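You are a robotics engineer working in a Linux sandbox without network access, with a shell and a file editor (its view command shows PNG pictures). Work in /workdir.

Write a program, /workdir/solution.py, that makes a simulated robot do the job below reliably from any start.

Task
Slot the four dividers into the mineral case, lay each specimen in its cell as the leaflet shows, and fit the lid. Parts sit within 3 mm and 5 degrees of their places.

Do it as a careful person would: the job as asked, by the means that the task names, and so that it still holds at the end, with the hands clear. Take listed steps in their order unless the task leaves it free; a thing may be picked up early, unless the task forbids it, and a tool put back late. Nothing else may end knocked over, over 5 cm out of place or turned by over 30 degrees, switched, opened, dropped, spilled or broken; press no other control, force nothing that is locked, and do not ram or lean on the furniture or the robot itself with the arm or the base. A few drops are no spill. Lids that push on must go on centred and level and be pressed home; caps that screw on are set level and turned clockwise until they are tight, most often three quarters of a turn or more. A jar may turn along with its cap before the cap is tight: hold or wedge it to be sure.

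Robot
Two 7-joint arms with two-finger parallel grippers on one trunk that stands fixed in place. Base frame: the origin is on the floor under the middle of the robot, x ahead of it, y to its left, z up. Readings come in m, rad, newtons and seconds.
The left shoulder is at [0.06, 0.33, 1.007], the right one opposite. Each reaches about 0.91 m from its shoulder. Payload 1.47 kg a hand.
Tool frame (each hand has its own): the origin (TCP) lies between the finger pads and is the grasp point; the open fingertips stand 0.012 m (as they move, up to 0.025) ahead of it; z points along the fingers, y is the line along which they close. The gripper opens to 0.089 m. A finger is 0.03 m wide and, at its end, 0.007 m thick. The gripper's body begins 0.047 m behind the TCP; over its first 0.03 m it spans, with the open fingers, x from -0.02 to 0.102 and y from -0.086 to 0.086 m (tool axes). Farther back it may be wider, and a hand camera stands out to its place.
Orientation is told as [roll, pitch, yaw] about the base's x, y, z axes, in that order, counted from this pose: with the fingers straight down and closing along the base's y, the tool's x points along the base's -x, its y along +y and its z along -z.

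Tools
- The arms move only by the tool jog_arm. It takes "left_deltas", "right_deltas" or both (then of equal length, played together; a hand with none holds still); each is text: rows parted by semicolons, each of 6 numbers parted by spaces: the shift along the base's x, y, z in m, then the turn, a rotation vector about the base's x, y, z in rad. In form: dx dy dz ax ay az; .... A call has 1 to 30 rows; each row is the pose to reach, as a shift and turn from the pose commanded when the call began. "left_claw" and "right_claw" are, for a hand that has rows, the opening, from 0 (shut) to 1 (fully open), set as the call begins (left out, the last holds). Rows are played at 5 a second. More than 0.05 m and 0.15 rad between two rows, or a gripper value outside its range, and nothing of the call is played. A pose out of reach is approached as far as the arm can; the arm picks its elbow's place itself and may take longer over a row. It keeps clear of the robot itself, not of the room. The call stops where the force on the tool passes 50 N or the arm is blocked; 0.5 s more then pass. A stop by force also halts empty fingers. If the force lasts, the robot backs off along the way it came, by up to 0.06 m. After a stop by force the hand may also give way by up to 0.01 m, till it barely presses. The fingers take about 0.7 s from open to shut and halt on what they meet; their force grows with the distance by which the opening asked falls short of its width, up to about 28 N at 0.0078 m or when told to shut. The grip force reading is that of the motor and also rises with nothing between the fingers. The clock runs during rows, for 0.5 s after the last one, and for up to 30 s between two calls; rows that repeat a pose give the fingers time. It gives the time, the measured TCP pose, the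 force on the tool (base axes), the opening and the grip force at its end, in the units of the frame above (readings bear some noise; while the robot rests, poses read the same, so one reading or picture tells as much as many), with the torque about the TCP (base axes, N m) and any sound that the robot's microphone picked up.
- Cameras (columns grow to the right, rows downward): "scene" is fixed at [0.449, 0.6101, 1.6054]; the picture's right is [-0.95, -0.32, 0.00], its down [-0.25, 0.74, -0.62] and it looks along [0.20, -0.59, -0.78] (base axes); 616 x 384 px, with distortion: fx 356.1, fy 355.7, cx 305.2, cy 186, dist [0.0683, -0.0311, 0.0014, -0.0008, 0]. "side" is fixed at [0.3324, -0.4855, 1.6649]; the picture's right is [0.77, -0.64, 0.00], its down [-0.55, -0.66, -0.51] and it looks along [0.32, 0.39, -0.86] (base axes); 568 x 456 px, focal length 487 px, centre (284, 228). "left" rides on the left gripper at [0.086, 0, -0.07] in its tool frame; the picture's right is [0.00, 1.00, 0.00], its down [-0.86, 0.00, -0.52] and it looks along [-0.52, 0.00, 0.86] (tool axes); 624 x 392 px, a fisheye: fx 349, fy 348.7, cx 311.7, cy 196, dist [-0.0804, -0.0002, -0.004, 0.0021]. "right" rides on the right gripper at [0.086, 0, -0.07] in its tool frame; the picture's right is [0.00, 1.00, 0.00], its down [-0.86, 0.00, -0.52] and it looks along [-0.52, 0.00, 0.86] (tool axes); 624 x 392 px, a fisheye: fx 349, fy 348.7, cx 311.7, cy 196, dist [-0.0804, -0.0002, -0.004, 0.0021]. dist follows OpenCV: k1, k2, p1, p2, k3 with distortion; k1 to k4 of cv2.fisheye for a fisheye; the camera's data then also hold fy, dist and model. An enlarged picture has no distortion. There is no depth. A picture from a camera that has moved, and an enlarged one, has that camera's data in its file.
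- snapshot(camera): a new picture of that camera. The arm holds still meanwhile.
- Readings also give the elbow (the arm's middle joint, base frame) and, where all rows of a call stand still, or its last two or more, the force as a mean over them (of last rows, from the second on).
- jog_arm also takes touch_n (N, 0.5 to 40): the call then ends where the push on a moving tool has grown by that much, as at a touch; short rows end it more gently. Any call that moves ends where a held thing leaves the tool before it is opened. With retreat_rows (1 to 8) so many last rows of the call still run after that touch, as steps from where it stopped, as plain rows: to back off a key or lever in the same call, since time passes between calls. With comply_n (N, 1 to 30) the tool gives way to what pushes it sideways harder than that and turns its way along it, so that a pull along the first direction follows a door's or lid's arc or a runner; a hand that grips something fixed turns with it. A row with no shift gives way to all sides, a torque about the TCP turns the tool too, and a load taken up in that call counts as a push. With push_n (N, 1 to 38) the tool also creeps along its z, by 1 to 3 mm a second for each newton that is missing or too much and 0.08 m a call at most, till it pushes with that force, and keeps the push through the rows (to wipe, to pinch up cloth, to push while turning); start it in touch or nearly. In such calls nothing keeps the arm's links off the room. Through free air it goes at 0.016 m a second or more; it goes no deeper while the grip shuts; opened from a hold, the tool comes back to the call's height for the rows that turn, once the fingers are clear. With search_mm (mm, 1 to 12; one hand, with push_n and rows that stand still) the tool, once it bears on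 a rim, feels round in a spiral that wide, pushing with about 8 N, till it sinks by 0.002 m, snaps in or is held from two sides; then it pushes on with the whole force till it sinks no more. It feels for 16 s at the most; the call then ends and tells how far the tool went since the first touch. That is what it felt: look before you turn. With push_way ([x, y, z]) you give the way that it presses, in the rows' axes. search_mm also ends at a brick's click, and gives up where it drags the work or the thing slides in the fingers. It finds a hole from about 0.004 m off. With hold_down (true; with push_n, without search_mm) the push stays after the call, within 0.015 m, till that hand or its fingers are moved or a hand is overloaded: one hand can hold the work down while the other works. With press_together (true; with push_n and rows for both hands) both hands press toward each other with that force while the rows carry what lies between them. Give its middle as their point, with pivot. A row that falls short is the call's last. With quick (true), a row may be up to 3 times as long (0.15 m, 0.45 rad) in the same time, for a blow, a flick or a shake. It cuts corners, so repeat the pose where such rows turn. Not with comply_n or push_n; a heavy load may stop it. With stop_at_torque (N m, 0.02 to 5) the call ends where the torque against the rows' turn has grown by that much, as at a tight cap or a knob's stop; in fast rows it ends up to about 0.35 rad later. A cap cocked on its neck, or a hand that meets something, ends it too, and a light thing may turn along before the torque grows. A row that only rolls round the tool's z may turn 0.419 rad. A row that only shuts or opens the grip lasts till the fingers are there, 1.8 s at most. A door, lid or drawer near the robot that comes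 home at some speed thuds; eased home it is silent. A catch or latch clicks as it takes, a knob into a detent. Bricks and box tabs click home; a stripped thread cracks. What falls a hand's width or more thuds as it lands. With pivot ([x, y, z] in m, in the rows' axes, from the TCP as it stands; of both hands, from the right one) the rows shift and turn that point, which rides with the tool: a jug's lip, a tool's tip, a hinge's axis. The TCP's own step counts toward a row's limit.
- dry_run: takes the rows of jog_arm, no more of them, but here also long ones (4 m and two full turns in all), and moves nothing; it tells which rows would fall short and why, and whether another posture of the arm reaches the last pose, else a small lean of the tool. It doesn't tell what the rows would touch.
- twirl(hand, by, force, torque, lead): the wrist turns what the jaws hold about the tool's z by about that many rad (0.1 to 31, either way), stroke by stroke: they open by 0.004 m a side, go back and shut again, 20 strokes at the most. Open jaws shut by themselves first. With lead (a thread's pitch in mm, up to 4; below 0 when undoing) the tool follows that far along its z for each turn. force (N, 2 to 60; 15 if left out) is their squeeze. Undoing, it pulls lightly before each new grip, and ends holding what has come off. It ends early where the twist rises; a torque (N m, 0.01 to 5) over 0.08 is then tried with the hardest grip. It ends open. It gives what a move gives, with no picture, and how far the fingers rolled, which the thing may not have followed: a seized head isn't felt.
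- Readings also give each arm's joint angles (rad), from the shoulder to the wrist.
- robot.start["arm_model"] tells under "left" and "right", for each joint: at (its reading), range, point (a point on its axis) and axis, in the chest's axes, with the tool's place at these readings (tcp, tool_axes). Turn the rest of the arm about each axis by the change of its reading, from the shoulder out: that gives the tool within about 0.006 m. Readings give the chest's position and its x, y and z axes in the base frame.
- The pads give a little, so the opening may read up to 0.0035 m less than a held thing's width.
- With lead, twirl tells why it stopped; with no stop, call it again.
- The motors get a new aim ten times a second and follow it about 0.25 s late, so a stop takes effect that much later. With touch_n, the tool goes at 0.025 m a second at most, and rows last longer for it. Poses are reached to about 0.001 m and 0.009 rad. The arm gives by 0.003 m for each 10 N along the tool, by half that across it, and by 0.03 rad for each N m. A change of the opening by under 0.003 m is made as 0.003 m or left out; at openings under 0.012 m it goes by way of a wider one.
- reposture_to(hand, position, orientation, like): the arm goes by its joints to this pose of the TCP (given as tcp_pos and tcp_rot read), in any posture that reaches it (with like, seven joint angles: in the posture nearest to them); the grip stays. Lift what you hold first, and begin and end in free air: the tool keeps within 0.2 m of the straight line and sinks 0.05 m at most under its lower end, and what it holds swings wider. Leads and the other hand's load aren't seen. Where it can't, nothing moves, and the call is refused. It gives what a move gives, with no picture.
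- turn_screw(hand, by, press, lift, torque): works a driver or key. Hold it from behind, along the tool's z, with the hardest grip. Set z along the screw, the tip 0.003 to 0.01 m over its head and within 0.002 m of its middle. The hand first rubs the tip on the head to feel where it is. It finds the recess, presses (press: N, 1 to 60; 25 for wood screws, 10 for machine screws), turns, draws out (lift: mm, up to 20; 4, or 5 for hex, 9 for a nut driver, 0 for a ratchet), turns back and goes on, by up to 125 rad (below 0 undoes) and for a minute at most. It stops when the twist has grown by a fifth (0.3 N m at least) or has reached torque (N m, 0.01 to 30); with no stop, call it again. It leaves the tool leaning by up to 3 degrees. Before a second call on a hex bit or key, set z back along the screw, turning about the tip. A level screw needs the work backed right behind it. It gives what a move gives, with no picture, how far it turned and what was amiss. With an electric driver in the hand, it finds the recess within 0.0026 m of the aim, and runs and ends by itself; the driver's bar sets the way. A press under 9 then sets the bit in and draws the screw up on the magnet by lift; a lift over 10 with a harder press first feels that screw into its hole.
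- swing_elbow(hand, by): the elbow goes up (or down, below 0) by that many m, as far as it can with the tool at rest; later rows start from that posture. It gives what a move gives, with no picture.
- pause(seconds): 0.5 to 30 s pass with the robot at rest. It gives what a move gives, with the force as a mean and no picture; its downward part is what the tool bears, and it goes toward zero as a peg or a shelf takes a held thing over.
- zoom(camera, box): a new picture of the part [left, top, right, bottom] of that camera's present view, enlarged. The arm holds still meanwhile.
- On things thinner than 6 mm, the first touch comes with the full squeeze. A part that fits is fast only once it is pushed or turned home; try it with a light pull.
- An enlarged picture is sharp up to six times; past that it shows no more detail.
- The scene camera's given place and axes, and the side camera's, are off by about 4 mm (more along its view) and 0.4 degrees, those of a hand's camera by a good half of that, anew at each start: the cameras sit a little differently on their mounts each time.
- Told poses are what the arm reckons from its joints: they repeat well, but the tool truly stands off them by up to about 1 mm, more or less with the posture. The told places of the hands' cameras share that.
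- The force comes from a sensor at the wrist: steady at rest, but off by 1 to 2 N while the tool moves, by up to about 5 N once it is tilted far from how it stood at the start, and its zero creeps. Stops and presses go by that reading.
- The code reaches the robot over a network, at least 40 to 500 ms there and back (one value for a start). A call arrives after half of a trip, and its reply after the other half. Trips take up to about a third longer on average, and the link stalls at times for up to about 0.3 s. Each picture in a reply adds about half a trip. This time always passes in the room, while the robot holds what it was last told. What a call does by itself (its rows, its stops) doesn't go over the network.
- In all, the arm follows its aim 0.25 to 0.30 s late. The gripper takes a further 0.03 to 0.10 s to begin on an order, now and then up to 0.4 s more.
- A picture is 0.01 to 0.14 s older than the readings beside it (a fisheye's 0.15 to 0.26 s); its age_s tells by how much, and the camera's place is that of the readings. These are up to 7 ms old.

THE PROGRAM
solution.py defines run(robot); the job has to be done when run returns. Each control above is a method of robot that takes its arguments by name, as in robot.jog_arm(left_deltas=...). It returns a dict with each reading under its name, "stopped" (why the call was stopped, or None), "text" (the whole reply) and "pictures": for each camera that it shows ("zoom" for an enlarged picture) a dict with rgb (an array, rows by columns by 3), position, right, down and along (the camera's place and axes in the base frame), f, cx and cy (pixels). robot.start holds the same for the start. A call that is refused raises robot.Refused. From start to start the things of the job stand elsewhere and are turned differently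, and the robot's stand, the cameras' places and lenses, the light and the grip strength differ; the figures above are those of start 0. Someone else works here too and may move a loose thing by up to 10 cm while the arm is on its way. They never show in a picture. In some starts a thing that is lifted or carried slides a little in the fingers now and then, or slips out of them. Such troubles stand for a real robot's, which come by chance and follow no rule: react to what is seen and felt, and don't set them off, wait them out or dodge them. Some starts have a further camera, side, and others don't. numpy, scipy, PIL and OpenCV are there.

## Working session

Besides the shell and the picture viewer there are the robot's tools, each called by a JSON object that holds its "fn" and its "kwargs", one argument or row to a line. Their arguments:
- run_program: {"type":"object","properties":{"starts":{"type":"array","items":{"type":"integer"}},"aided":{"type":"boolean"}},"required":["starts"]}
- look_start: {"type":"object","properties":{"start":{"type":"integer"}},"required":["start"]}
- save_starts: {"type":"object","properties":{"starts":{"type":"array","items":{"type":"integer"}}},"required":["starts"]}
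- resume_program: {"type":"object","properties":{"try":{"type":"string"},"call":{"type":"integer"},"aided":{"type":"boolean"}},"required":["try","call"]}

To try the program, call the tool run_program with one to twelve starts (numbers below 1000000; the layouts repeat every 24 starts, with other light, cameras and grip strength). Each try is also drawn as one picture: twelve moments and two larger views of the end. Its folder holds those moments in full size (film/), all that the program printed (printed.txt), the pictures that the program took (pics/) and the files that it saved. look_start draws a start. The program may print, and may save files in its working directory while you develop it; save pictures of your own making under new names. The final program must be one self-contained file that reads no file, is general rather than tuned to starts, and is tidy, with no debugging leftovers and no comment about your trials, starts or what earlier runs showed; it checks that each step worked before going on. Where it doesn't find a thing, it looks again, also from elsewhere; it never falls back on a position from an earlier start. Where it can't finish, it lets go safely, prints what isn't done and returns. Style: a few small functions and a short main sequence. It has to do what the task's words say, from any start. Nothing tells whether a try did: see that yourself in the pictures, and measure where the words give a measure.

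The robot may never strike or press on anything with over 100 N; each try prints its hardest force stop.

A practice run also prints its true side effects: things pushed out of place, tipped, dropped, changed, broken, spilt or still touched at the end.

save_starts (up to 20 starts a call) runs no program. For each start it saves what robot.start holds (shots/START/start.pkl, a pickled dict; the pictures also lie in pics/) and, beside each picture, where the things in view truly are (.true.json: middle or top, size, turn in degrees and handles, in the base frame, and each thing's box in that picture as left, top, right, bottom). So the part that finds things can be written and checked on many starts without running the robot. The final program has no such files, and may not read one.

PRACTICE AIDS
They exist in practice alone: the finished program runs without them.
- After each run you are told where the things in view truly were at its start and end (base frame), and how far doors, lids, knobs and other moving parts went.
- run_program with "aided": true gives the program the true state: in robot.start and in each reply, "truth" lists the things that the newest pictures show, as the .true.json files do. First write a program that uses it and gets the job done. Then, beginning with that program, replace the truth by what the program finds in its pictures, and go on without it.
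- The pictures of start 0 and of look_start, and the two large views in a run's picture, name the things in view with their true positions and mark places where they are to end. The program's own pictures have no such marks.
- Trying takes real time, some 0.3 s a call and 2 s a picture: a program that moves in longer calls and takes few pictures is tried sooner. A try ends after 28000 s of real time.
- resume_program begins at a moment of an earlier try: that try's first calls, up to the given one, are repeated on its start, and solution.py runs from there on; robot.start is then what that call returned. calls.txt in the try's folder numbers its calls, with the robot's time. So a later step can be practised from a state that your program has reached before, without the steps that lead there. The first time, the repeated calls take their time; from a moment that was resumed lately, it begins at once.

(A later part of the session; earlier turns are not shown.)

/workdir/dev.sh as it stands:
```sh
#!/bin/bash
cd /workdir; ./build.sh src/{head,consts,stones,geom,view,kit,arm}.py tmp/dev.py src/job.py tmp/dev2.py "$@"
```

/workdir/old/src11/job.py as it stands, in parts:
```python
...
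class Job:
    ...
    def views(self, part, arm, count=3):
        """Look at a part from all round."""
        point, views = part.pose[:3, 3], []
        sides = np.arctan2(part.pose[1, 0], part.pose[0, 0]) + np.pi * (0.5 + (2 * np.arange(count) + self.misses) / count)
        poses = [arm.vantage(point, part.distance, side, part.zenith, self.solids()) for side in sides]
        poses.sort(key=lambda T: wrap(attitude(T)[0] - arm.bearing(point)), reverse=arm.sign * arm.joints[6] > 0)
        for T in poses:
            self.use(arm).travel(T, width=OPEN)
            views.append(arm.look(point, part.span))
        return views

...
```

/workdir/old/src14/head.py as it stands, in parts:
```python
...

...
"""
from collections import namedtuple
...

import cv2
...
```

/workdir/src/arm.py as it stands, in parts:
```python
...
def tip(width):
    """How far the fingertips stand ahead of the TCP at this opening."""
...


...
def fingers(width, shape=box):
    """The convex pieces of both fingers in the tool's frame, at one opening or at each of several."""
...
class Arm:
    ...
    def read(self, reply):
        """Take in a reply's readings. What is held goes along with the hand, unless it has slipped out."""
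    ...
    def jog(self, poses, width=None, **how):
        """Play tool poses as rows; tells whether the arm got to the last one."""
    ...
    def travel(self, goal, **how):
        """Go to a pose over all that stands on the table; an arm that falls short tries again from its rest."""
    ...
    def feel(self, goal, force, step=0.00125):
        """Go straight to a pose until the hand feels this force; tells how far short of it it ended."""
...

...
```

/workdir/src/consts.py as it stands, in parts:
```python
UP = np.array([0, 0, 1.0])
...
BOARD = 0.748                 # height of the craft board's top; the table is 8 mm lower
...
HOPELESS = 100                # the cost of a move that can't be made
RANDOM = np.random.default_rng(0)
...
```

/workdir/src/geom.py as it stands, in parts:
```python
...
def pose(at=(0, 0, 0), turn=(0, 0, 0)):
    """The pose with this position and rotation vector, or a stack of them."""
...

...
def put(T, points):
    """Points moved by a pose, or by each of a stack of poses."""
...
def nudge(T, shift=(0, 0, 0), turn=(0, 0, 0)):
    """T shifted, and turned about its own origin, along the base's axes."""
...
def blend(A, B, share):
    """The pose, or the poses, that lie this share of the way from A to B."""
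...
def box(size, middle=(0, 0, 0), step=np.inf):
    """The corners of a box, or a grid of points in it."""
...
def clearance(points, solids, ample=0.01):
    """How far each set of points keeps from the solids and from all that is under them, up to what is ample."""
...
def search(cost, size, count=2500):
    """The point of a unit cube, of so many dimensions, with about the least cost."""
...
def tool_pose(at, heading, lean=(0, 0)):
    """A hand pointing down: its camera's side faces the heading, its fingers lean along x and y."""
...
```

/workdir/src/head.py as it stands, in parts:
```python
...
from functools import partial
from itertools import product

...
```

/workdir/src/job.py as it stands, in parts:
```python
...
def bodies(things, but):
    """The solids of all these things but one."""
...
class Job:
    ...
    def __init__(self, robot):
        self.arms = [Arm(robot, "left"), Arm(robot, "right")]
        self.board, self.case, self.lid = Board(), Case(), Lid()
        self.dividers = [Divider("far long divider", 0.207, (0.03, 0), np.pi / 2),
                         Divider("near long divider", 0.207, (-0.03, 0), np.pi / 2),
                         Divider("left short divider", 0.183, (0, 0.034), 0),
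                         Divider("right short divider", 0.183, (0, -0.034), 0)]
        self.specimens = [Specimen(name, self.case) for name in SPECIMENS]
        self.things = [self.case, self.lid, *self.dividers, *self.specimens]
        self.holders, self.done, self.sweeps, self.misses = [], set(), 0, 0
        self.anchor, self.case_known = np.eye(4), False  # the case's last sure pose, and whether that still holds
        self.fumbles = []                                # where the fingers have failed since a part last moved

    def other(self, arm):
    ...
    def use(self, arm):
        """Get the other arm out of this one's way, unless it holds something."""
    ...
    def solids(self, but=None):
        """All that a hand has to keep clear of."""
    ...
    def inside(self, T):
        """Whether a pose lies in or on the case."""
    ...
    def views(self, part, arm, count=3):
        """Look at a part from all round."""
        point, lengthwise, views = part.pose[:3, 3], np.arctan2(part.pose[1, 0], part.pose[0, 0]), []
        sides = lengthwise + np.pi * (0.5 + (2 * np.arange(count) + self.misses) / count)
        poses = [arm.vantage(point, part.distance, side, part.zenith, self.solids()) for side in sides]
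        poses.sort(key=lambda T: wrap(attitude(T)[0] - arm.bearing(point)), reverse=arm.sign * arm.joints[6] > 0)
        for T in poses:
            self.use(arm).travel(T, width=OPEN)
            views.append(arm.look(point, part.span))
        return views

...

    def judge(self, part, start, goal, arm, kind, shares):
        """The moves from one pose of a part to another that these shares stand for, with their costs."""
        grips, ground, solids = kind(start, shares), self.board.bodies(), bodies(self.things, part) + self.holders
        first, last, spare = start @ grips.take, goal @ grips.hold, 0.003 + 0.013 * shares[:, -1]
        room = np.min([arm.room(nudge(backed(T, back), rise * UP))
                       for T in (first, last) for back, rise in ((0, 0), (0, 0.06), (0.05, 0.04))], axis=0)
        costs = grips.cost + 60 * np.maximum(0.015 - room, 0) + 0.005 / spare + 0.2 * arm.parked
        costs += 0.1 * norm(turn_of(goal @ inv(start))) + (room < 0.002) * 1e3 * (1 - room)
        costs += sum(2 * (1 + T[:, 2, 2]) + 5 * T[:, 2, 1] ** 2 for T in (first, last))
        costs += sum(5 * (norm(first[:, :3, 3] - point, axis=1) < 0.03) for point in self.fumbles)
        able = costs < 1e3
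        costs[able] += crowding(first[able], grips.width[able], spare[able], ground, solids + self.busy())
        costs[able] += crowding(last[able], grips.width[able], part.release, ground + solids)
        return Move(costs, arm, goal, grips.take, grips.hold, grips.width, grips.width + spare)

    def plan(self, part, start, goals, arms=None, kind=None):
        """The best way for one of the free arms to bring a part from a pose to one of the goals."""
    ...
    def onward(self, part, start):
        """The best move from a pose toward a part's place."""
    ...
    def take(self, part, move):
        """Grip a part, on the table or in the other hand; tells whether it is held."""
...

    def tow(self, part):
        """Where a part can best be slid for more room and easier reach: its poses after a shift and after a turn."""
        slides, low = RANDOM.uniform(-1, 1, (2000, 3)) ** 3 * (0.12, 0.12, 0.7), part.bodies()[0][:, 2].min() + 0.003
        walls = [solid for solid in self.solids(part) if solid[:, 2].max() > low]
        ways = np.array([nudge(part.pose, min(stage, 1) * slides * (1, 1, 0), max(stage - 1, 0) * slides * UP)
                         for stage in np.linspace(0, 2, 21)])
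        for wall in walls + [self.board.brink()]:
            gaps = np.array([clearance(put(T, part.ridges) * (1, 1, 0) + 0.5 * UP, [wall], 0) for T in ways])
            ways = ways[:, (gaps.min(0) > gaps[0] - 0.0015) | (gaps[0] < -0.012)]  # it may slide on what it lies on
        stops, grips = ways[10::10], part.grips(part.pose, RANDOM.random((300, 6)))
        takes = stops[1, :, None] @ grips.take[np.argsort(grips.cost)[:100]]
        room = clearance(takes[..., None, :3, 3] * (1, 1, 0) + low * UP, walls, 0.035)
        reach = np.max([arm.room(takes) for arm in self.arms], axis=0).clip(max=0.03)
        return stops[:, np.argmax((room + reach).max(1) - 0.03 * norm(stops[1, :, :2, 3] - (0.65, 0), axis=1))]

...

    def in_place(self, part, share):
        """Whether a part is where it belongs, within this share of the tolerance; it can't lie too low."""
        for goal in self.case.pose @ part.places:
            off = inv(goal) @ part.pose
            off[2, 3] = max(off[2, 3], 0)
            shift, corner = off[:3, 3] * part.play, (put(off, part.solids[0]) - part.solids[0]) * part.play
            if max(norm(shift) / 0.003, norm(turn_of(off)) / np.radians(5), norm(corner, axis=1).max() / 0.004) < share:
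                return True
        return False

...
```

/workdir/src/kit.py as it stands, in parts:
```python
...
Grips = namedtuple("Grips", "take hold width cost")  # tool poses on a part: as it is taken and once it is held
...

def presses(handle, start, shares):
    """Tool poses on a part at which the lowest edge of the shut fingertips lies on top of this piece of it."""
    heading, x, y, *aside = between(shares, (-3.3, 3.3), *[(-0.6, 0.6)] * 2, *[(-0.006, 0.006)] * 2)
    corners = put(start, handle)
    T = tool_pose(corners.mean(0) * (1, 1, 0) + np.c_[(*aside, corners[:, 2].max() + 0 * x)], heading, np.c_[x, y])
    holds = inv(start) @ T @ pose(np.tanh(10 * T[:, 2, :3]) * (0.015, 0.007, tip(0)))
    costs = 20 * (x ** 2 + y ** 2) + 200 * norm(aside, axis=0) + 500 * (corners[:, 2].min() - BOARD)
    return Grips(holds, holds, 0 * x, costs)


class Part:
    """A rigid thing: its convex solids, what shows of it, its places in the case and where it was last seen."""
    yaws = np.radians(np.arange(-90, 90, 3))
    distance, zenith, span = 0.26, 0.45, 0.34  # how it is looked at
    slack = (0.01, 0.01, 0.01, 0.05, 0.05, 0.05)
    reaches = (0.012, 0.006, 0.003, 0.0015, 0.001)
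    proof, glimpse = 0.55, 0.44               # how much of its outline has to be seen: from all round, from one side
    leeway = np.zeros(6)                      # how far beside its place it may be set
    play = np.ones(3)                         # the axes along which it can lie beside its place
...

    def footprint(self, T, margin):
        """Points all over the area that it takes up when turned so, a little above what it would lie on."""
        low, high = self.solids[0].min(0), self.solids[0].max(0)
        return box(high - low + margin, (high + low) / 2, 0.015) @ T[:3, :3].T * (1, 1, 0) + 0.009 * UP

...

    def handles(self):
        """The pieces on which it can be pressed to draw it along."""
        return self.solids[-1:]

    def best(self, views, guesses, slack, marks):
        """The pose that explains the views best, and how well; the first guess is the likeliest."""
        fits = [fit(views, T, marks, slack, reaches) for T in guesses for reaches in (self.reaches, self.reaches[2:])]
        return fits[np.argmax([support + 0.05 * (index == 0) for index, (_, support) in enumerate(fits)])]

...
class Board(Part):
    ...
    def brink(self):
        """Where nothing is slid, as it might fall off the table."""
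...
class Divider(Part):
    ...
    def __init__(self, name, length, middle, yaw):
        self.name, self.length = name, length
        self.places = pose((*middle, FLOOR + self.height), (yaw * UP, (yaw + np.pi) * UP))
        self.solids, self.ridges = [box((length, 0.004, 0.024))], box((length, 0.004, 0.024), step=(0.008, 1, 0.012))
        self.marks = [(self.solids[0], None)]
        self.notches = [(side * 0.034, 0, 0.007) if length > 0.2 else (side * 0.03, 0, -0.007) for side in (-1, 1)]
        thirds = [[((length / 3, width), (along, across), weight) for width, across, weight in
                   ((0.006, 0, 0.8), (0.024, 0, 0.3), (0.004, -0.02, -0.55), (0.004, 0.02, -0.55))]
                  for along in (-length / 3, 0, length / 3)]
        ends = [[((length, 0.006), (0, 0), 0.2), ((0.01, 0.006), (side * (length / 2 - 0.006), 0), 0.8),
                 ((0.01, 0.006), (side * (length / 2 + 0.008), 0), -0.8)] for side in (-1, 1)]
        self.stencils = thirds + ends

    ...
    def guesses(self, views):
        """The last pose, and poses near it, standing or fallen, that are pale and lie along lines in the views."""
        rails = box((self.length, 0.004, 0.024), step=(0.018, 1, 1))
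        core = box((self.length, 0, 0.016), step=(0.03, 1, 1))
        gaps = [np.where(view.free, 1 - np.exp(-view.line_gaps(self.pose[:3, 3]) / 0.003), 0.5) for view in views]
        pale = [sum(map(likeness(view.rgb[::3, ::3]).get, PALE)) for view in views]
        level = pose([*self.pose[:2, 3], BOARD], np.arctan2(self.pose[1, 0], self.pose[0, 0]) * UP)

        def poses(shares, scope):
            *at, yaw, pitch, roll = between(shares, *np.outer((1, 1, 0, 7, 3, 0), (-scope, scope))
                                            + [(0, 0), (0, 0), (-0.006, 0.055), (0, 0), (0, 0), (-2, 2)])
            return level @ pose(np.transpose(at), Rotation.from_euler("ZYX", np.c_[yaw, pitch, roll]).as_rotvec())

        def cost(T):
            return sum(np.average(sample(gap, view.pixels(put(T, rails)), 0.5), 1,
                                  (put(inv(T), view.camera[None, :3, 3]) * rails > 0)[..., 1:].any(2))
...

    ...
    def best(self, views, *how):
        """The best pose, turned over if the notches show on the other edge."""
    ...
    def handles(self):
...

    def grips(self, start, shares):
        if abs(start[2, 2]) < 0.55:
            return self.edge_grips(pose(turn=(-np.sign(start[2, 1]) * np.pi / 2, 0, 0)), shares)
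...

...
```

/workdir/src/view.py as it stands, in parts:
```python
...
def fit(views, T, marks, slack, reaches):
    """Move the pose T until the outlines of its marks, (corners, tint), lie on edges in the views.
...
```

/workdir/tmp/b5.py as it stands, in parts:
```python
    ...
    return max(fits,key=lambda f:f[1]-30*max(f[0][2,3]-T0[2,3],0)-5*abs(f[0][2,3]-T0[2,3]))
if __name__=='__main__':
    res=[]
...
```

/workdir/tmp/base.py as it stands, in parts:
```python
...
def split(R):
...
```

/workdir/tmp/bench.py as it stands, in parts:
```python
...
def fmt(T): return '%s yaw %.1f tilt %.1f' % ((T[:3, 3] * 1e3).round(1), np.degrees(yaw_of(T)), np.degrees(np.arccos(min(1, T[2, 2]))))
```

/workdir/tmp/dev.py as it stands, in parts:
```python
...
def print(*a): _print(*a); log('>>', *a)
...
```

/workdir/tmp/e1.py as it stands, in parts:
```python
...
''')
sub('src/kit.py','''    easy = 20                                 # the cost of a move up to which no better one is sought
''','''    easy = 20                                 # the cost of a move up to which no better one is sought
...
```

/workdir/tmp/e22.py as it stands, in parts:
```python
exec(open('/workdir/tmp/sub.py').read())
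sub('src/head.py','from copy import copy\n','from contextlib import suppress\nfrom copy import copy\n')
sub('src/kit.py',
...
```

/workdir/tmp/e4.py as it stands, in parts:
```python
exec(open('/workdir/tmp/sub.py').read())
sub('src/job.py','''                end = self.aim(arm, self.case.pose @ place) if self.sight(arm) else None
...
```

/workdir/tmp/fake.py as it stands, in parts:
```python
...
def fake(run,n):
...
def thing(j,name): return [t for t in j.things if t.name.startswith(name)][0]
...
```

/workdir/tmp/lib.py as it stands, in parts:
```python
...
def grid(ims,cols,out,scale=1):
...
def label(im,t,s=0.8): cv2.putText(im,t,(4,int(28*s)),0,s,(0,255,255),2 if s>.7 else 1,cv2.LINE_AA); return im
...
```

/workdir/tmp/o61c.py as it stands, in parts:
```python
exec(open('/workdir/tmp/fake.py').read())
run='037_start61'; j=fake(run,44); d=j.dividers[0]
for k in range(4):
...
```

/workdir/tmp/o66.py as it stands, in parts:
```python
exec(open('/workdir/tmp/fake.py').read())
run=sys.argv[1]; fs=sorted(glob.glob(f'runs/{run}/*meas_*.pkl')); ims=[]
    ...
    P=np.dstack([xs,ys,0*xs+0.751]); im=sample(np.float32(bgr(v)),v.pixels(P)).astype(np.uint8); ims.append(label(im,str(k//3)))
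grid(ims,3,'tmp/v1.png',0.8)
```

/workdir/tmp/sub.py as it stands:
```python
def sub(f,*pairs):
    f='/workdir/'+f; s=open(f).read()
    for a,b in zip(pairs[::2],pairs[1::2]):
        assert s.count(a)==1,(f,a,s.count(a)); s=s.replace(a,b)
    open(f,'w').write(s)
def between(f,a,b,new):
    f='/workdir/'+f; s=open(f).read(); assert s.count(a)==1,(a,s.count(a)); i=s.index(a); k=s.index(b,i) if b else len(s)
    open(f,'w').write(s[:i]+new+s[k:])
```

```bash
cd /workdir && python3 - <<'E'
exec(open('/workdir/tmp/sub.py').read())
sub('src/head.py','from itertools import product','from itertools import accumulate, product')
between('src/kit.py','def presses(handle','class Part:','''def touches(spot, solids, start, shares):
    """Tool poses on a part at which the shut fingertips have their lowest edge at a spot and clear these solids."""
    heading, x, y, *aside = between(shares, (-3.3, 3.3), *[(-0.6, 0.6)] * 2, *[(-0.006, 0.006)] * 2)
    T = tool_pose(spot + np.c_[(*aside, 0 * x)], heading, np.c_[x, y])
    T = T @ pose(np.tanh(10 * T[:, 2, :3]) * (0.015, 0.007, tip(0)))
    blocked = clearance(put(T, np.vstack(fingers(0, skin))), solids) < 0.002
    return Grips(inv(start) @ T, inv(start) @ T, 0 * x, 20 * (x * x + y * y) + 200 * norm(aside, axis=0) + 1e3 * blocked)


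''')
between('src/kit.py','''    def handles(self):
        """The pieces on which''','    def best(self, views, guesses','''    def shoves(self, count):
        """Random pairs of pushes against its rim: the spots where they begin, and its poses at 21 stages of each."""
        level = pose(self.bodies()[0].mean(0), self.lengthwise() * UP)
        half = put(inv(level), self.bodies()[0]).max(0) * (1, 1, 0)
        out = RANDOM.choice([(1, 0, 0), (0, 1, 0), (-1, 0, 0), (0, -1, 0)], 2 * count)
        rims = np.where(out, out, RANDOM.uniform(-0.8, 0.8, out.shape)) * half
        spins = np.cross(out, rims) / (half @ half) * RANDOM.uniform(0.6, 2.5, out.shape)
        lengths = RANDOM.uniform(0, 0.008, (len(out), 1)) / (1 + 0.05 * abs(spins[:, 2:]))
        steps = (pose(rims - out * lengths, spins * lengths) @ pose(-rims)).reshape(2, count, 4, 4)
        ways = accumulate(np.repeat(steps, 10, 0), np.matmul, initial=level + 0 * steps[0])
        spots = put(level, rims + 0.004 * out + np.outer(rims[:, 0], np.clip(self.pose[2, 0], -0.2, 0.2) * UP))
        return spots[:count], np.array(list(ways)) @ inv(level) @ self.pose

''')
sub('src/kit.py','''    def footprint(self, T, margin):''','''    def lengthwise(self):
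        """The direction on the table in which its x axis points."""
        return np.arctan2(self.pose[1, 0], self.pose[0, 0])

    def footprint(self, T, margin):''')
sub('src/kit.py','np.arctan2(self.pose[1, 0], self.pose[0, 0]) * UP)\n\n        def poses','self.lengthwise() * UP)\n\n        def poses')
sub('src/kit.py','''    def handles(self):
        return [box((0.03, 0.004, 0.024), (side * 0.07, 0, 0)) for side in (-1, 1)]

''','')
sub('src/kit.py','box((length, 0.004, 0.024), step=(0.008, 1, 0.012))','box((length, 0.004, 0.012), step=(0.008, 1, 1))')
sub('src/job.py','''        point, lengthwise, views = part.pose[:3, 3], np.arctan2(part.pose[1, 0], part.pose[0, 0]), []
        sides = lengthwise + np.pi''','''        point, views = part.pose[:3, 3], []
        sides = part.lengthwise() + np.pi''')
between('src/job.py','    def tow(self, part):','    def in_place(','''    def pushes(self, part):
        """The pushes against a part's rim that gain it most room and reach, at once and with one more push."""
        spots, ways = part.shoves(2000)
        low = min(part.bodies()[0][:, 2].max() - 0.003, BOARD + 0.001)
        walls = [solid for solid in self.solids(part) if solid[:, 2].max() > low]
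        for wall in walls + [self.board.brink()]:
            gaps = np.array([clearance(put(T, part.ridges) * (1, 1, 0) + 0.5 * UP, [wall], 0) for T in ways])
            clear = gaps.min(0) > gaps[0] - 0.0015
            spots, ways = spots[clear], ways[:, clear]
        stops, grips = ways[10::10], part.grips(part.pose, RANDOM.random((300, 6)))
        takes = stops[:, :, None] @ grips.take[np.argsort(grips.cost)[:60]]
        room = clearance(takes[..., None, :3, 3] * (1, 1, 0) + low * UP, walls, 0.035)
        reach = np.max([arm.room(takes) for arm in self.arms], axis=0).clip(max=0.03)
        gains = ((room + reach).max(2) - 0.03 * norm(stops[..., :2, 3] - (0.65, 0), axis=2)).sum(0)
        gains += 0.004 * len(self.fumbles) * RANDOM.normal(size=len(gains))
        for index in np.argsort(-gains)[:10]:
            yield partial(touches, spots[index], [part.bodies()[0] + 0.004 * UP]), ways[:11, index]

    def slide(self, part, kind, way, depth=0, **how):
        """Set the shut fingertips down at a part, by touch at a depth, and take it along a way; tells if one can."""
        move = self.plan(part, part.pose, way[-1:], kind=kind)
        arm, start = move.arm, part.pose @ move.take
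        if move.cost > HOPELESS or not self.use(arm).travel(nudge(start, 0.02 * UP), width=0):
            return False
        self.fumbles.append(start[:3, 3])
        if any(arm.feel(nudge(start, -depth * UP), 2.5) < 1.2 * depth + 0.002 for _ in range(3)):
            hold = inv(arm.aim) @ part.pose
            if arm.jog(way @ inv(hold), **how):
                self.fumbles.clear()
            part.pose = arm.aim @ hold
        arm.move(nudge(arm.aim, 0.05 * UP), pace=0.2)
        return True

    def rake(self, part):
        """Shift a part that can't be gripped where it lies: in a cell by pressing on it, elsewhere by its rim."""
        if part in self.specimens and self.inside(part.pose):
            shifts = [(self.case.pose @ other.places[0] - part.pose)[:3, 3] * (1, 1, 0) for other in self.specimens]
            way = nudge(part.pose, np.outer(np.linspace(0, 1, 30), min(shifts, key=norm)))
            top = [*part.pose[:2, 3], part.bodies()[0][:, 2].max()]
            self.slide(part, partial(touches, top, []), way, 0.025, push_n=5, push_way=[0, 0, -1], touch_n=10)
        else:
            any(self.slide(part, kind, way, touch_n=3) for kind, way in self.pushes(part))

''')
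E
awk 'length>120' src/*.py
cat > tmp/tw.py <<'E'
exec(open('/workdir/tmp/fake.py').read())
def draw(j,d,items,title):
    im=np.full((330,620,3),60,np.uint8); px=lambda p:np.int32(np.c_[(-(p[:,1]-cy)+0.31)*1000,(0.90-p[:,0]-dx)*1000])
    cy=d.pose[1,3]; dx=0 if d.pose[0,3]>0.7 else 0.13
    for s in j.solids(d)[4:]+[j.board.bodies()[0]]: cv2.polylines(im,[cv2.convexHull(px(s))],True,(200,200,200),1)
    cv2.polylines(im,[cv2.convexHull(px(d.bodies()[0]))],True,(0,255,255),2)
    for k,(T,H0,H1) in enumerate(items):
        col=[(0,255,0),(255,128,0),(255,0,255),(0,128,255)][k]
        cv2.polylines(im,[cv2.convexHull(px(put(T,d.solids[0])))],True,col,1)
        for H in (H0,H1): cv2.polylines(im,[cv2.convexHull(px(put(H,box((0.03,0.014,0),(0,0,tip(0))))))],True,col,1)
    return label(im,title,0.6)
CASES=[('039_start66',3,'right'),('040_start66',27,'right'),('037_start61',23,'far'),('037_start61',37,'far'),('030_start30',18,'left'),('040_start66',12,'right')]
if __name__=='__main__':
    ims=[]
    for run,n,name in CASES:
        j=fake(run,n); d=thing(j,name); t0=time.time()
        T0=d.pose; S=[]; C=[]
        for k in range(4):
            for r,(kind,way) in enumerate(j.pushes(d)):
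                m=j.plan(d,d.pose,way[-1:],kind=kind)
                if m.cost<HOPELESS: break
            else: C.append('x'); break
            S.append((way[-1],d.pose@m.take,way[-1]@m.take)); d.pose=way[-1]; c=round(j.onward(d,d.pose).cost); C.append((r,round(m.cost),c))
            if c<25: break
        d.pose=T0
        print(run,n,fmt(T0),C,round((time.time()-t0)/len(C)),flush=True); ims.append(draw(j,d,S,f'{run} {n}'))
    grid(ims,2,'tmp/v1.png')
E
./dev.sh && time python3 tmp/tw.py
```

```text
    return Grips(inv(start) @ T, inv(start) @ T, 0 * x, 20 * (x * x + y * y) + 200 * norm(aside, axis=0) + 1e3 * blocked)
039_start66 3 [ 833.8 -263.2  750.2] yaw -84.8 tilt 89.9 [(0, 11, 1041), (0, 11, 1044), (0, 16, 1019), (0, 15, 1012)] 5
040_start66 27 [ 825.1 -194.5  749.9] yaw -95.1 tilt 90.1 [(0, 13, 1027), (0, 13, 1026), (0, 6, 1026), (0, 10, 1025)] 5
037_start61 23 [604.7 319.9 754.7] yaw -90.1 tilt 113.8 [(0, 1, 9)] 7
037_start61 37 [611.3 283.4 750.3] yaw -86.5 tilt 90.8 [(0, 13, 15)] 8
030_start30 18 [ 857.4 -220.4  746.9] yaw 79.7 tilt 90.0 ['x'] 24
040_start66 12 [ 842.9 -194.   746.4] yaw -90.2 tilt 115.3 [(0, 14, 1207), (0, 6, 1205), (1, 10, 1204), (0, 5, 1202)] 5
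real	1m41.449s
user	2m21.356s
sys	0m3.202s
```

View /workdir/tmp/v1.png

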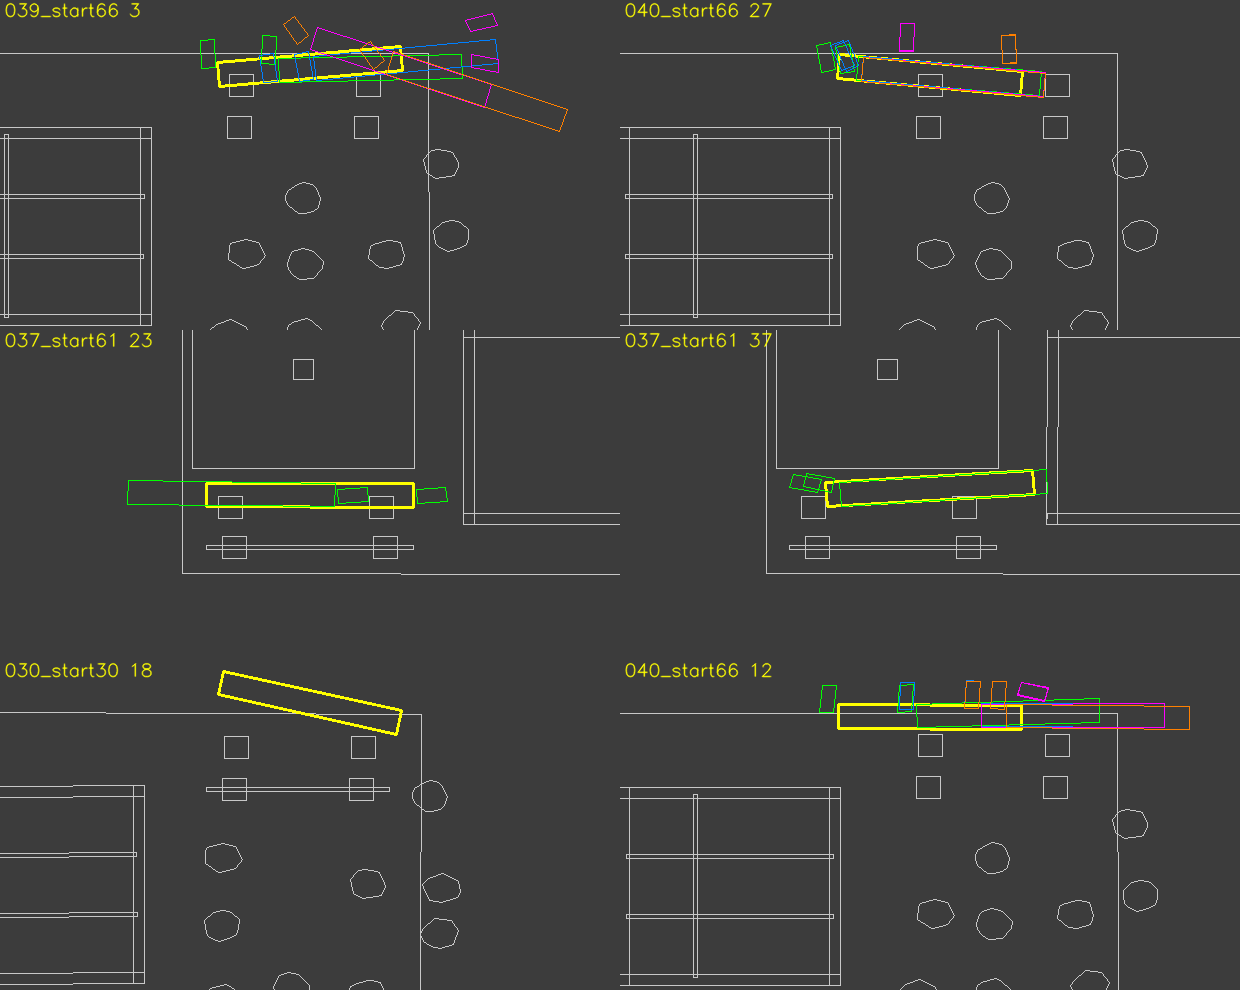

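```bash
cd /workdir && python3 - <<'E'
exec(open('/workdir/tmp/sub.py').read())
sub('src/kit.py','''    blocked = clearance(put(T, np.vstack(fingers(0, skin))), solids) < 0.002
    return Grips(inv(start) @ T, inv(start) @ T, 0 * x, 20 * (x * x + y * y) + 200 * norm(aside, axis=0) + 1e3 * blocked)
''','''    holds, blocked = inv(start) @ T, clearance(put(T, np.vstack(fingers(0, skin))), solids) < 0.002
    return Grips(holds, holds, 0 * x, 20 * (x ** 2 + y ** 2) + 200 * norm(aside, axis=0) + 1e3 * blocked)
''')
between('src/kit.py','    def shoves(self, count):','    def best(self, views, guesses','''    def shoves(self, shares):
        """Pairs of pushes against its rim: the spots where they begin, and its poses at 21 stages of each."""
        side, along, spin, length = between(
            np.vstack(np.hsplit(shares, 2)), (0, 3.99), (-0.9, 0.9), (0.6, 2.5), (0.001, 0.008))
        level = pose(self.bodies()[0].mean(0), self.lengthwise() * UP)
        half = put(inv(level), self.bodies()[0]).max(0) * (1, 1, 0)
        out = np.array([(1, 0, 0), (0, 1, 0), (-1, 0, 0), (0, -1, 0)])[side.astype(int)]
        rims = np.where(out, out, along[:, None]) * half
        spin *= np.cross(out, rims)[:, 2] / (half @ half)
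        length /= 1 + 0.05 * abs(spin)
        steps = np.split(pose(rims - out * length[:, None], np.outer(spin * length, UP)) @ pose(-rims), 2)
        ways = accumulate(np.repeat(steps, 10, 0), np.matmul, initial=level + 0 * steps[0])
        spots = put(level, rims + 0.004 * out + np.outer(rims[:, 0], np.clip(self.pose[2, 0], -0.2, 0.2) * UP))
        return spots[:len(shares)], np.array(list(ways)) @ inv(level) @ self.pose

''')
between('src/job.py','    def pushes(self, part):','    def in_place(','''    def tow(self, part):
        """The spot and the way of the push that gains a part most room and reach, at once and with one more push."""
        low = min(part.bodies()[0][:, 2].max() - 0.003, BOARD + 0.001)
        walls = [solid for solid in self.solids(part) if solid[:, 2].max() > low] + [self.board.brink()]
        grips = part.grips(part.pose, RANDOM.random((300, 6)))

        def cost(shares):
            spots, ways = part.shoves(shares)
            gaps = clearance(np.array([put(T, part.ridges) for T in ways[::2]]) * (1, 1, 0) + 0.5 * UP, walls, 0)
            takes = ways[10::10, :, None] @ grips.take[np.argsort(grips.cost)[:60]]
            room = clearance(takes[..., None, :3, 3] * (1, 1, 0) + low * UP, walls, 0.04) - 0.02
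            ease = np.minimum(room, np.max([arm.room(takes) for arm in self.arms], axis=0)).max(2)
            tried = sum(norm((spots - point)[:, :2], axis=1) < 0.04 for point in self.fumbles)
            astray = norm(ways[10, :, :2, 3] - (0.65, 0), axis=1)
            return 5 * (gaps[0] - gaps.min(0)) - ease.sum(0) + 0.01 * tried + 0.05 * astray
        spots, ways = part.shoves(search(cost, 8, 1500))
        return spots[0], ways[:11, 0]

    def slide(self, part, way, spot, pressing):
        """Take a part along a way with the shut fingertips, at a spot on it or beside it; tells whether they fit."""
        shunned = [] if pressing else [part.bodies()[0] + 0.004 * UP]
        move = self.plan(part, part.pose, way[-1:], kind=partial(touches, spot, shunned))
        arm, start = move.arm, part.pose @ move.take
        if move.cost > HOPELESS or not self.use(arm).travel(nudge(start, 0.02 * UP), width=0):
            return False
        self.fumbles.append(start[:3, 3])
        if any(arm.feel(nudge(start, -0.025 * pressing * UP), 2.5) < 0.002 + 0.028 * pressing for _ in range(3)):
            hold = inv(part.pose) @ arm.aim
            if arm.jog(way @ hold, **dict(push_n=5, push_way=[0, 0, -1], touch_n=10) if pressing else dict(touch_n=3)):
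                self.fumbles.clear()
            part.pose = arm.aim @ inv(hold)
        arm.move(nudge(arm.aim, 0.05 * UP), pace=0.2)
        return True

    def rake(self, part):
        """Shift a part that can't be gripped where it lies: by its rim if there is room, or else by pressing on it."""
        if part in self.specimens and self.inside(part.pose):
            shifts = [(self.case.pose @ other.places[0] - part.pose)[:3, 3] * (1, 1, 0) for other in self.specimens]
            way = nudge(part.pose, np.outer(np.linspace(0, 1, 30), min(shifts, key=norm)))
        else:
            spot, way = self.tow(part)
            if self.slide(part, way, spot, False):
                return
        for handle in sorted((put(part.pose, corners) for corners in part.handles()), key=lambda body: body[0, 0]):
            if self.slide(part, way, [*handle.mean(0)[:2], handle[:, 2].max()], True):
                return

''')
sub('src/kit.py','''    def shoves(self, shares):''','''    def handles(self):
        """The pieces on which it can be pressed to draw it along."""
        return self.solids[-1:]

    def shoves(self, shares):''')
sub('src/kit.py','''    def grips(self, start, shares):
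        if abs(start[2, 2]) < 0.55:''','''    def handles(self):
        return [box((0.03, 0.004, 0.024), (side * 0.07, 0, 0)) for side in (-1, 1)]

    def grips(self, start, shares):
        if abs(start[2, 2]) < 0.55:''')
s=open('tmp/tw.py').read()
a=s.index('            for r,(kind,way)'); b=s.index('            S.append(')
s=s[:a]+'''            spot,way=j.tow(d); r='hook'
            m=j.plan(d,d.pose,way[-1:],kind=partial(touches,spot,[d.bodies()[0]+0.004*UP]))
            if m.cost>HOPELESS:
                r='press'
                for h in sorted((put(d.pose,c) for c in d.handles()),key=lambda b:b[0,0]):
                    m=j.plan(d,d.pose,way[-1:],kind=partial(touches,[*h.mean(0)[:2],h[:,2].max()],[]))
                    if m.cost<HOPELESS: break
'''+s[b:]
open('tmp/tw.py','w').write(s)
E
awk 'length>120' src/*.py; ./dev.sh && time python3 tmp/tw.py
```

```text
039_start66 3 [ 833.8 -263.2  750.2] yaw -84.8 tilt 89.9 [('hook', 11, 1036), ('press', 3, 9)] 5
040_start66 27 [ 825.1 -194.5  749.9] yaw -95.1 tilt 90.1 [('hook', 11, 1031), ('hook', 13, 1030), ('hook', 13, 1029), ('press', 4, 1015)] 5
037_start61 23 [604.7 319.9 754.7] yaw -90.1 tilt 113.8 [('hook', 1, 9)] 6
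037_start61 37 [611.3 283.4 750.3] yaw -86.5 tilt 90.8 [('press', 4, 144), ('hook', 6, 4)] 10
030_start30 18 [ 857.4 -220.4  746.9] yaw 79.7 tilt 90.0 [('press', 3, 20)] 8
040_start66 12 [ 842.9 -194.   746.4] yaw -90.2 tilt 115.3 [('hook', 11, 1200), ('hook', 11, 1200), ('hook', 9, 1200), ('hook', 10, 1200)] 4
real	1m20.635s
user	1m56.026s
sys	0m4.163s
```

View /workdir/tmp/v1.png

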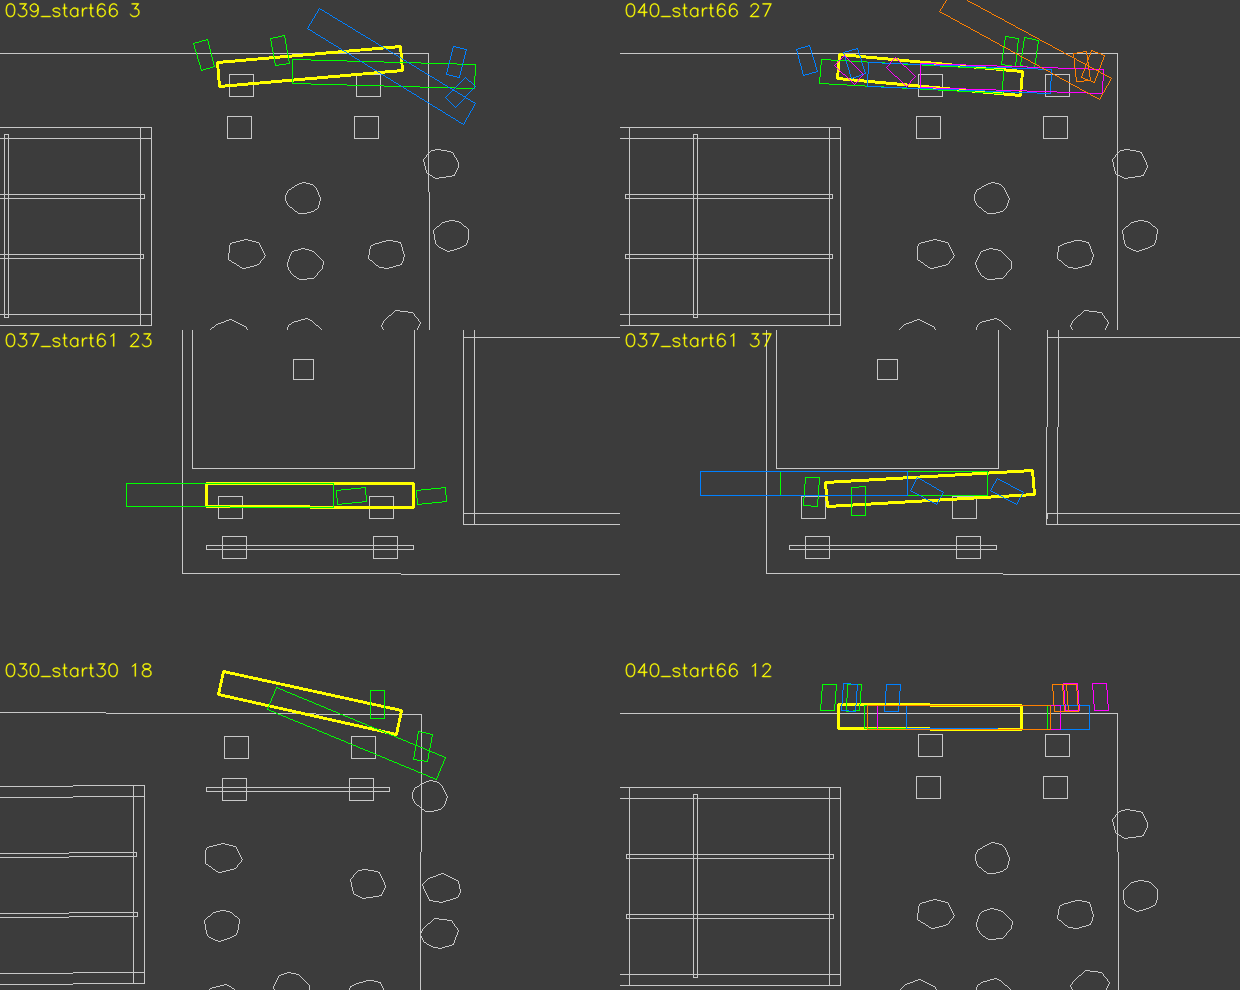

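```bash
cd /workdir && python3 - <<'E'
exec(open('/workdir/tmp/sub.py').read())
between('src/job.py','''        grips = part.grips(part.pose, RANDOM.random((300, 6)))

        def cost(shares):''','''        spots, ways = part.shoves(search''','''
        def cost(shares):
            spots, ways = part.shoves(shares)
            swept = np.array([put(T, part.ridges) for T in ways[::2]]) * (1, 1, 0) + 0.5 * UP
            jam = sum(gaps[0] - gaps.min(0) for gaps in (clearance(swept, [wall], 0) for wall in walls))
            holds = np.array([put(T, np.mean(part.handles(), 1)) for T in ways[10::10]]) * (1, 1, 0) + low * UP
            reach = 0.775 - np.min([norm(holds - arm.shoulder, axis=3) for arm in self.arms], axis=0)
            ease = np.minimum(reach, clearance(holds[..., None, :], walls, 0.04) - 0.02).max(2).sum(0)
            tried = sum(norm((spots - point)[:, :2], axis=1) < 0.04 for point in self.fumbles)
            return 5 * jam - ease + 0.01 * tried + 0.05 * norm(ways[10, :, :2, 3] - (0.65, 0), axis=1)
''')
E
awk 'length>120' src/*.py; ./dev.sh && time python3 tmp/tw.py
```

```text
039_start66 3 [ 833.8 -263.2  750.2] yaw -84.8 tilt 89.9 [('hook', 10, 1042), ('hook', 11, 1040), ('press', 3, 5)] 10
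040_start66 27 [ 825.1 -194.5  749.9] yaw -95.1 tilt 90.1 [('hook', 13, 1028), ('press', 3, 1028), ('hook', 19, 1028), ('hook', 14, 1029)] 11
037_start61 23 [604.7 319.9 754.7] yaw -90.1 tilt 113.8 [('hook', 1, 9)] 12
037_start61 37 [611.3 283.4 750.3] yaw -86.5 tilt 90.8 [('press', 4, 146), ('hook', 7, 4)] 15
030_start30 18 [ 857.4 -220.4  746.9] yaw 79.7 tilt 90.0 [('press', 4, 1018), ('press', 2, 5)] 12
040_start66 12 [ 842.9 -194.   746.4] yaw -90.2 tilt 115.3 [('hook', 12, 1200), ('hook', 10, 1200), ('hook', 6, 1200), ('hook', 12, 1200)] 9
real	2m51.860s
user	3m27.359s
sys	0m5.298s
```

View /workdir/tmp/v1.png

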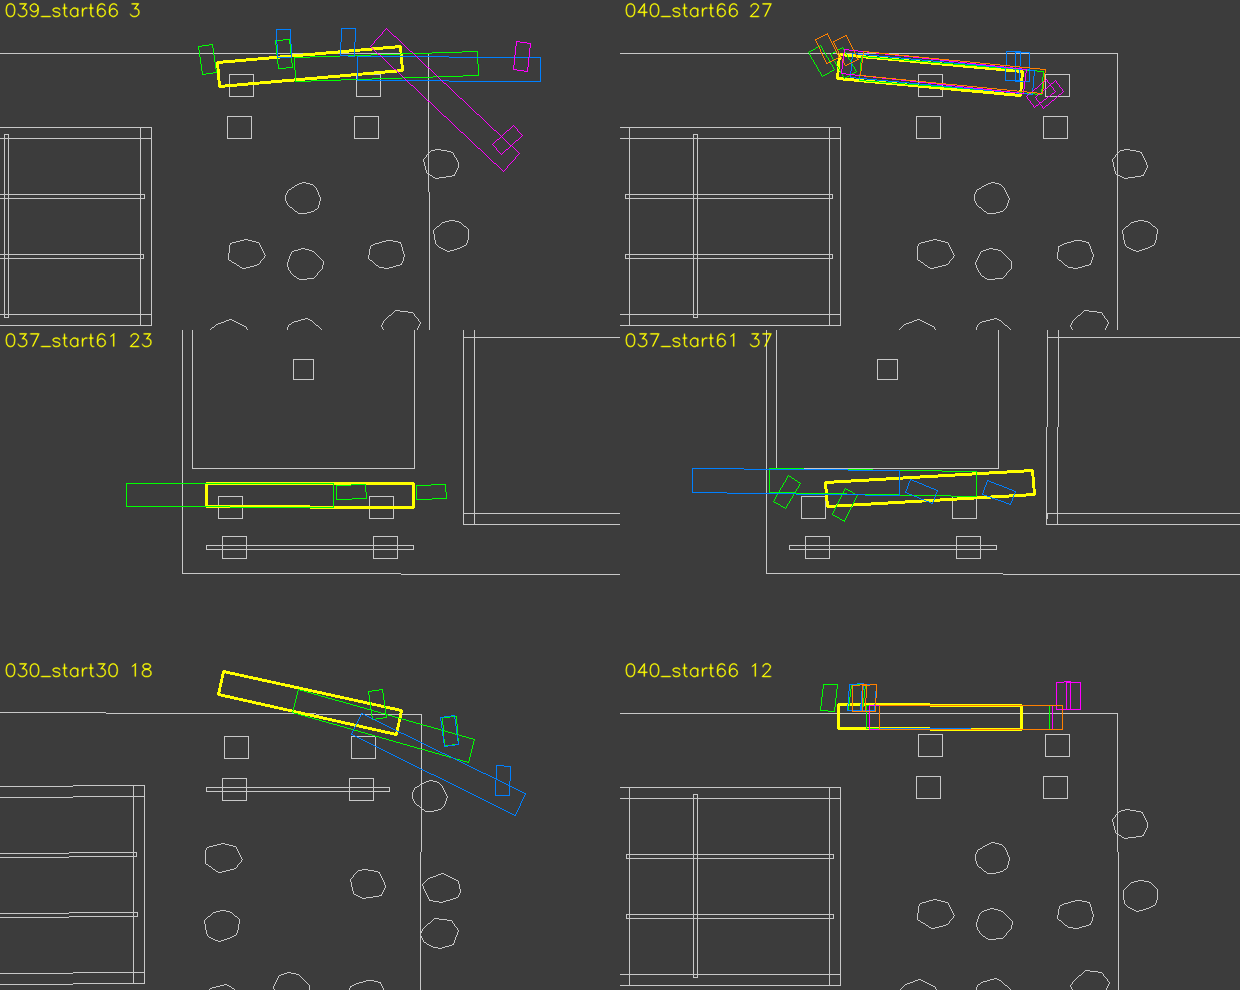

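```bash
cd /workdir && python3 - <<'E'
exec(open('/workdir/tmp/sub.py').read())
sub('src/head.py','from itertools import accumulate, product','from itertools import product')
between('src/kit.py','    def shoves(self, shares):','    def best(self, views, guesses','''    def shove(self, starts, walls):
        """Random pushes against its rim from these poses: their spots, and its poses as it slides, turns or jams."""
        level = pose(self.bodies()[0].mean(0), self.lengthwise() * UP)
        half = put(inv(level), self.bodies()[0]).max(0) * (1, 1, 0)
        out = RANDOM.choice([(1, 0, 0), (0, 1, 0), (-1, 0, 0), (0, -1, 0)], len(starts))
        rims = np.where(out, out, RANDOM.uniform(-0.9, 0.9, out.shape)) * half
        length, own = RANDOM.uniform(0.002, 0.006, (len(out), 1)), inv(self.pose) @ level
        steps = [own @ pose(rims - out * length, np.cross(out, rims) * length * spin / (half @ half)) @ pose(-rims)
                 @ inv(own) for spin in (2.5, 1.6, 1)]

        def gaps(T):
            return np.transpose([clearance(put(T, self.ridges) * (1, 1, 0) + 0.5 * UP, [wall], 0) for wall in walls])
        ways, least = [starts], gaps(self.pose) - 0.001
        for _ in range(15):
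            ways.append(ways[-1].copy())
            for moved in ways[-2] @ steps:
                free = (gaps(moved) > least).all(1)
                ways[-1][free] = moved[free]
        slope = np.clip(self.pose[2, 0], -0.2, 0.2) * UP
        return put(level, rims + 0.004 * out + rims[:, :1] * slope), np.array(ways)

''')
between('src/job.py','    def tow(self, part):','    def in_place(','''    def tow(self, part):
        """The spot and the way of the push that gains a part most room and reach, at once and with one more push."""
        low = min(part.bodies()[0][:, 2].max() - 0.003, BOARD + 0.001)
        walls = [solid for solid in self.solids(part) if solid[:, 2].max() > low] + [self.board.brink()]
        spots, ways = part.shove(np.tile(part.pose, (100, 1, 1)), walls)
        stops = np.r_[ways[-1], part.shove(np.tile(ways[-1], (15, 1, 1)), walls)[1][-1]]
        holds = put(stops, np.mean(part.handles(), 1)) * (1, 1, 0) + low * UP
        reach = 0.775 - np.min([norm(holds - arm.shoulder, axis=2) for arm in self.arms], axis=0)
        ease = np.minimum(reach, clearance(holds[:, :, None], walls, 0.04) - 0.02).max(1)
        ease = (ease - 0.1 * norm(stops[:, :2, 3] - (0.65, 0), axis=1)).reshape(16, -1)
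        best = np.argmax(0.5 * ease[0] + ease.max(0) - 0.01 * self.fumbled(spots))
        return spots[best], ways[:, best]

    def slide(self, part, way, spot, pressing):
        """Take a part along a way with the shut fingertips, at a spot on it or beside it; tells whether they fit."""
        path = put(way @ inv(part.pose), [spot])[:, 0] - spot
        kind = partial(touches, spot, [] if pressing else [part.bodies()[0] + 0.004 * UP])
        move = self.plan(part, part.pose, [nudge(part.pose, path[-1])], kind=kind)
        arm, start = move.arm, part.pose @ move.take
        if move.cost > HOPELESS or not self.use(arm).travel(nudge(start, 0.02 * UP), width=0):
            return False
        how = dict(push_n=5, push_way=[0, 0, -1], touch_n=10) if pressing else dict(touch_n=3)
        down = any(arm.feel(nudge(start, -0.025 * pressing * UP), 2.5) < 0.002 + 0.028 * pressing for _ in range(3))
        if not (down and arm.jog(nudge(arm.aim, path), **how)):
            self.fumbles.append(spot)
        arm.move(nudge(arm.aim, 0.05 * UP), pace=0.2)
        part.pose = blend(part.pose, way[-1], 0.6 * down)
        return True

    def rake(self, part):
        """Shift a part that can't be gripped where it lies: by its rim if there is room, or else by pressing on it."""
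        if part in self.specimens and self.inside(part.pose):
            shifts = [(self.case.pose @ other.places[0] - part.pose)[:3, 3] * (1, 1, 0) for other in self.specimens]
            way = nudge(part.pose, np.outer(np.linspace(0, 1, 30), min(shifts, key=norm)))
        else:
            spot, way = self.tow(part)
            if self.slide(part, way, spot, False):
                return
        tops = [np.r_[corners.mean(0)[:2], corners[:, 2].max()] for corners in put(part.pose, part.handles())]
        for top in sorted(tops, key=lambda top: put(way[-1] @ inv(part.pose), top)[0] + 0.05 * self.fumbled(top)):
            if self.slide(part, way, top, True):
                return

''')
sub('src/job.py','''        costs += sum(5 * (norm(first[:, :3, 3] - point, axis=1) < 0.03) for point in self.fumbles)
''','''        costs += 5 * self.fumbled(first[:, :3, 3])
''')
sub('src/job.py','''    def judge(self, part,''','''    def fumbled(self, points):
        """How often the fingers have failed near these points."""
        return sum(norm((points - point)[..., :2], axis=-1) < 0.03 for point in self.fumbles)

    def judge(self, part,''')
sub('src/job.py','# where the fingers have failed since a part last moved','# where the fingers have failed since they last held a part')
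s=open('tmp/tw.py').read()
a=s.index('            spot,way=j.tow'); b=s.index('; d.pose=way[-1]')
s=s[:a]+'''            spot,way=j.tow(d); r='hook'; path=lambda spot:put(way[-1]@inv(d.pose),spot)-spot
            m=j.plan(d,d.pose,[nudge(d.pose,path(spot))],kind=partial(touches,spot,[d.bodies()[0]+0.004*UP]))
            if m.cost>HOPELESS:
                r='press'
                for h in sorted((np.r_[c.mean(0)[:2],c[:,2].max()] for c in put(d.pose,d.handles())),key=lambda b:put(way[-1]@inv(d.pose),b)[0]):
                    m=j.plan(d,d.pose,[nudge(d.pose,path(h))],kind=partial(touches,h,[]))
                    if m.cost<HOPELESS: break
            S.append((way[-1],d.pose@m.take,m.goal@m.take))'''+s[b:]
open('tmp/tw.py','w').write(s)
E
awk 'length>120' src/*.py; ./dev.sh && time python3 tmp/tw.py
```

```text
039_start66 3 [ 833.8 -263.2  750.2] yaw -84.8 tilt 89.9 [('hook', 11, 1041), ('hook', 10, 1040), ('hook', 5, 6)] 18
040_start66 27 [ 825.1 -194.5  749.9] yaw -95.1 tilt 90.1 [('hook', 14, 1026), ('hook', 14, 1025), ('hook', 13, 1024), ('hook', 6, 1024)] 19
037_start61 23 [604.7 319.9 754.7] yaw -90.1 tilt 113.8 [('hook', 1, 9)] 23
037_start61 37 [611.3 283.4 750.3] yaw -86.5 tilt 90.8 [('hook', 12, 15)] 25
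030_start30 18 [ 857.4 -220.4  746.9] yaw 79.7 tilt 90.0 [('press', 4, 11)] 22
040_start66 12 [ 842.9 -194.   746.4] yaw -90.2 tilt 115.3 [('hook', 9, 1200), ('hook', 7, 1198), ('hook', 6, 1200), ('hook', 9, 1197)] 18
real	4m31.444s
user	5m49.593s
sys	0m1.767s
```

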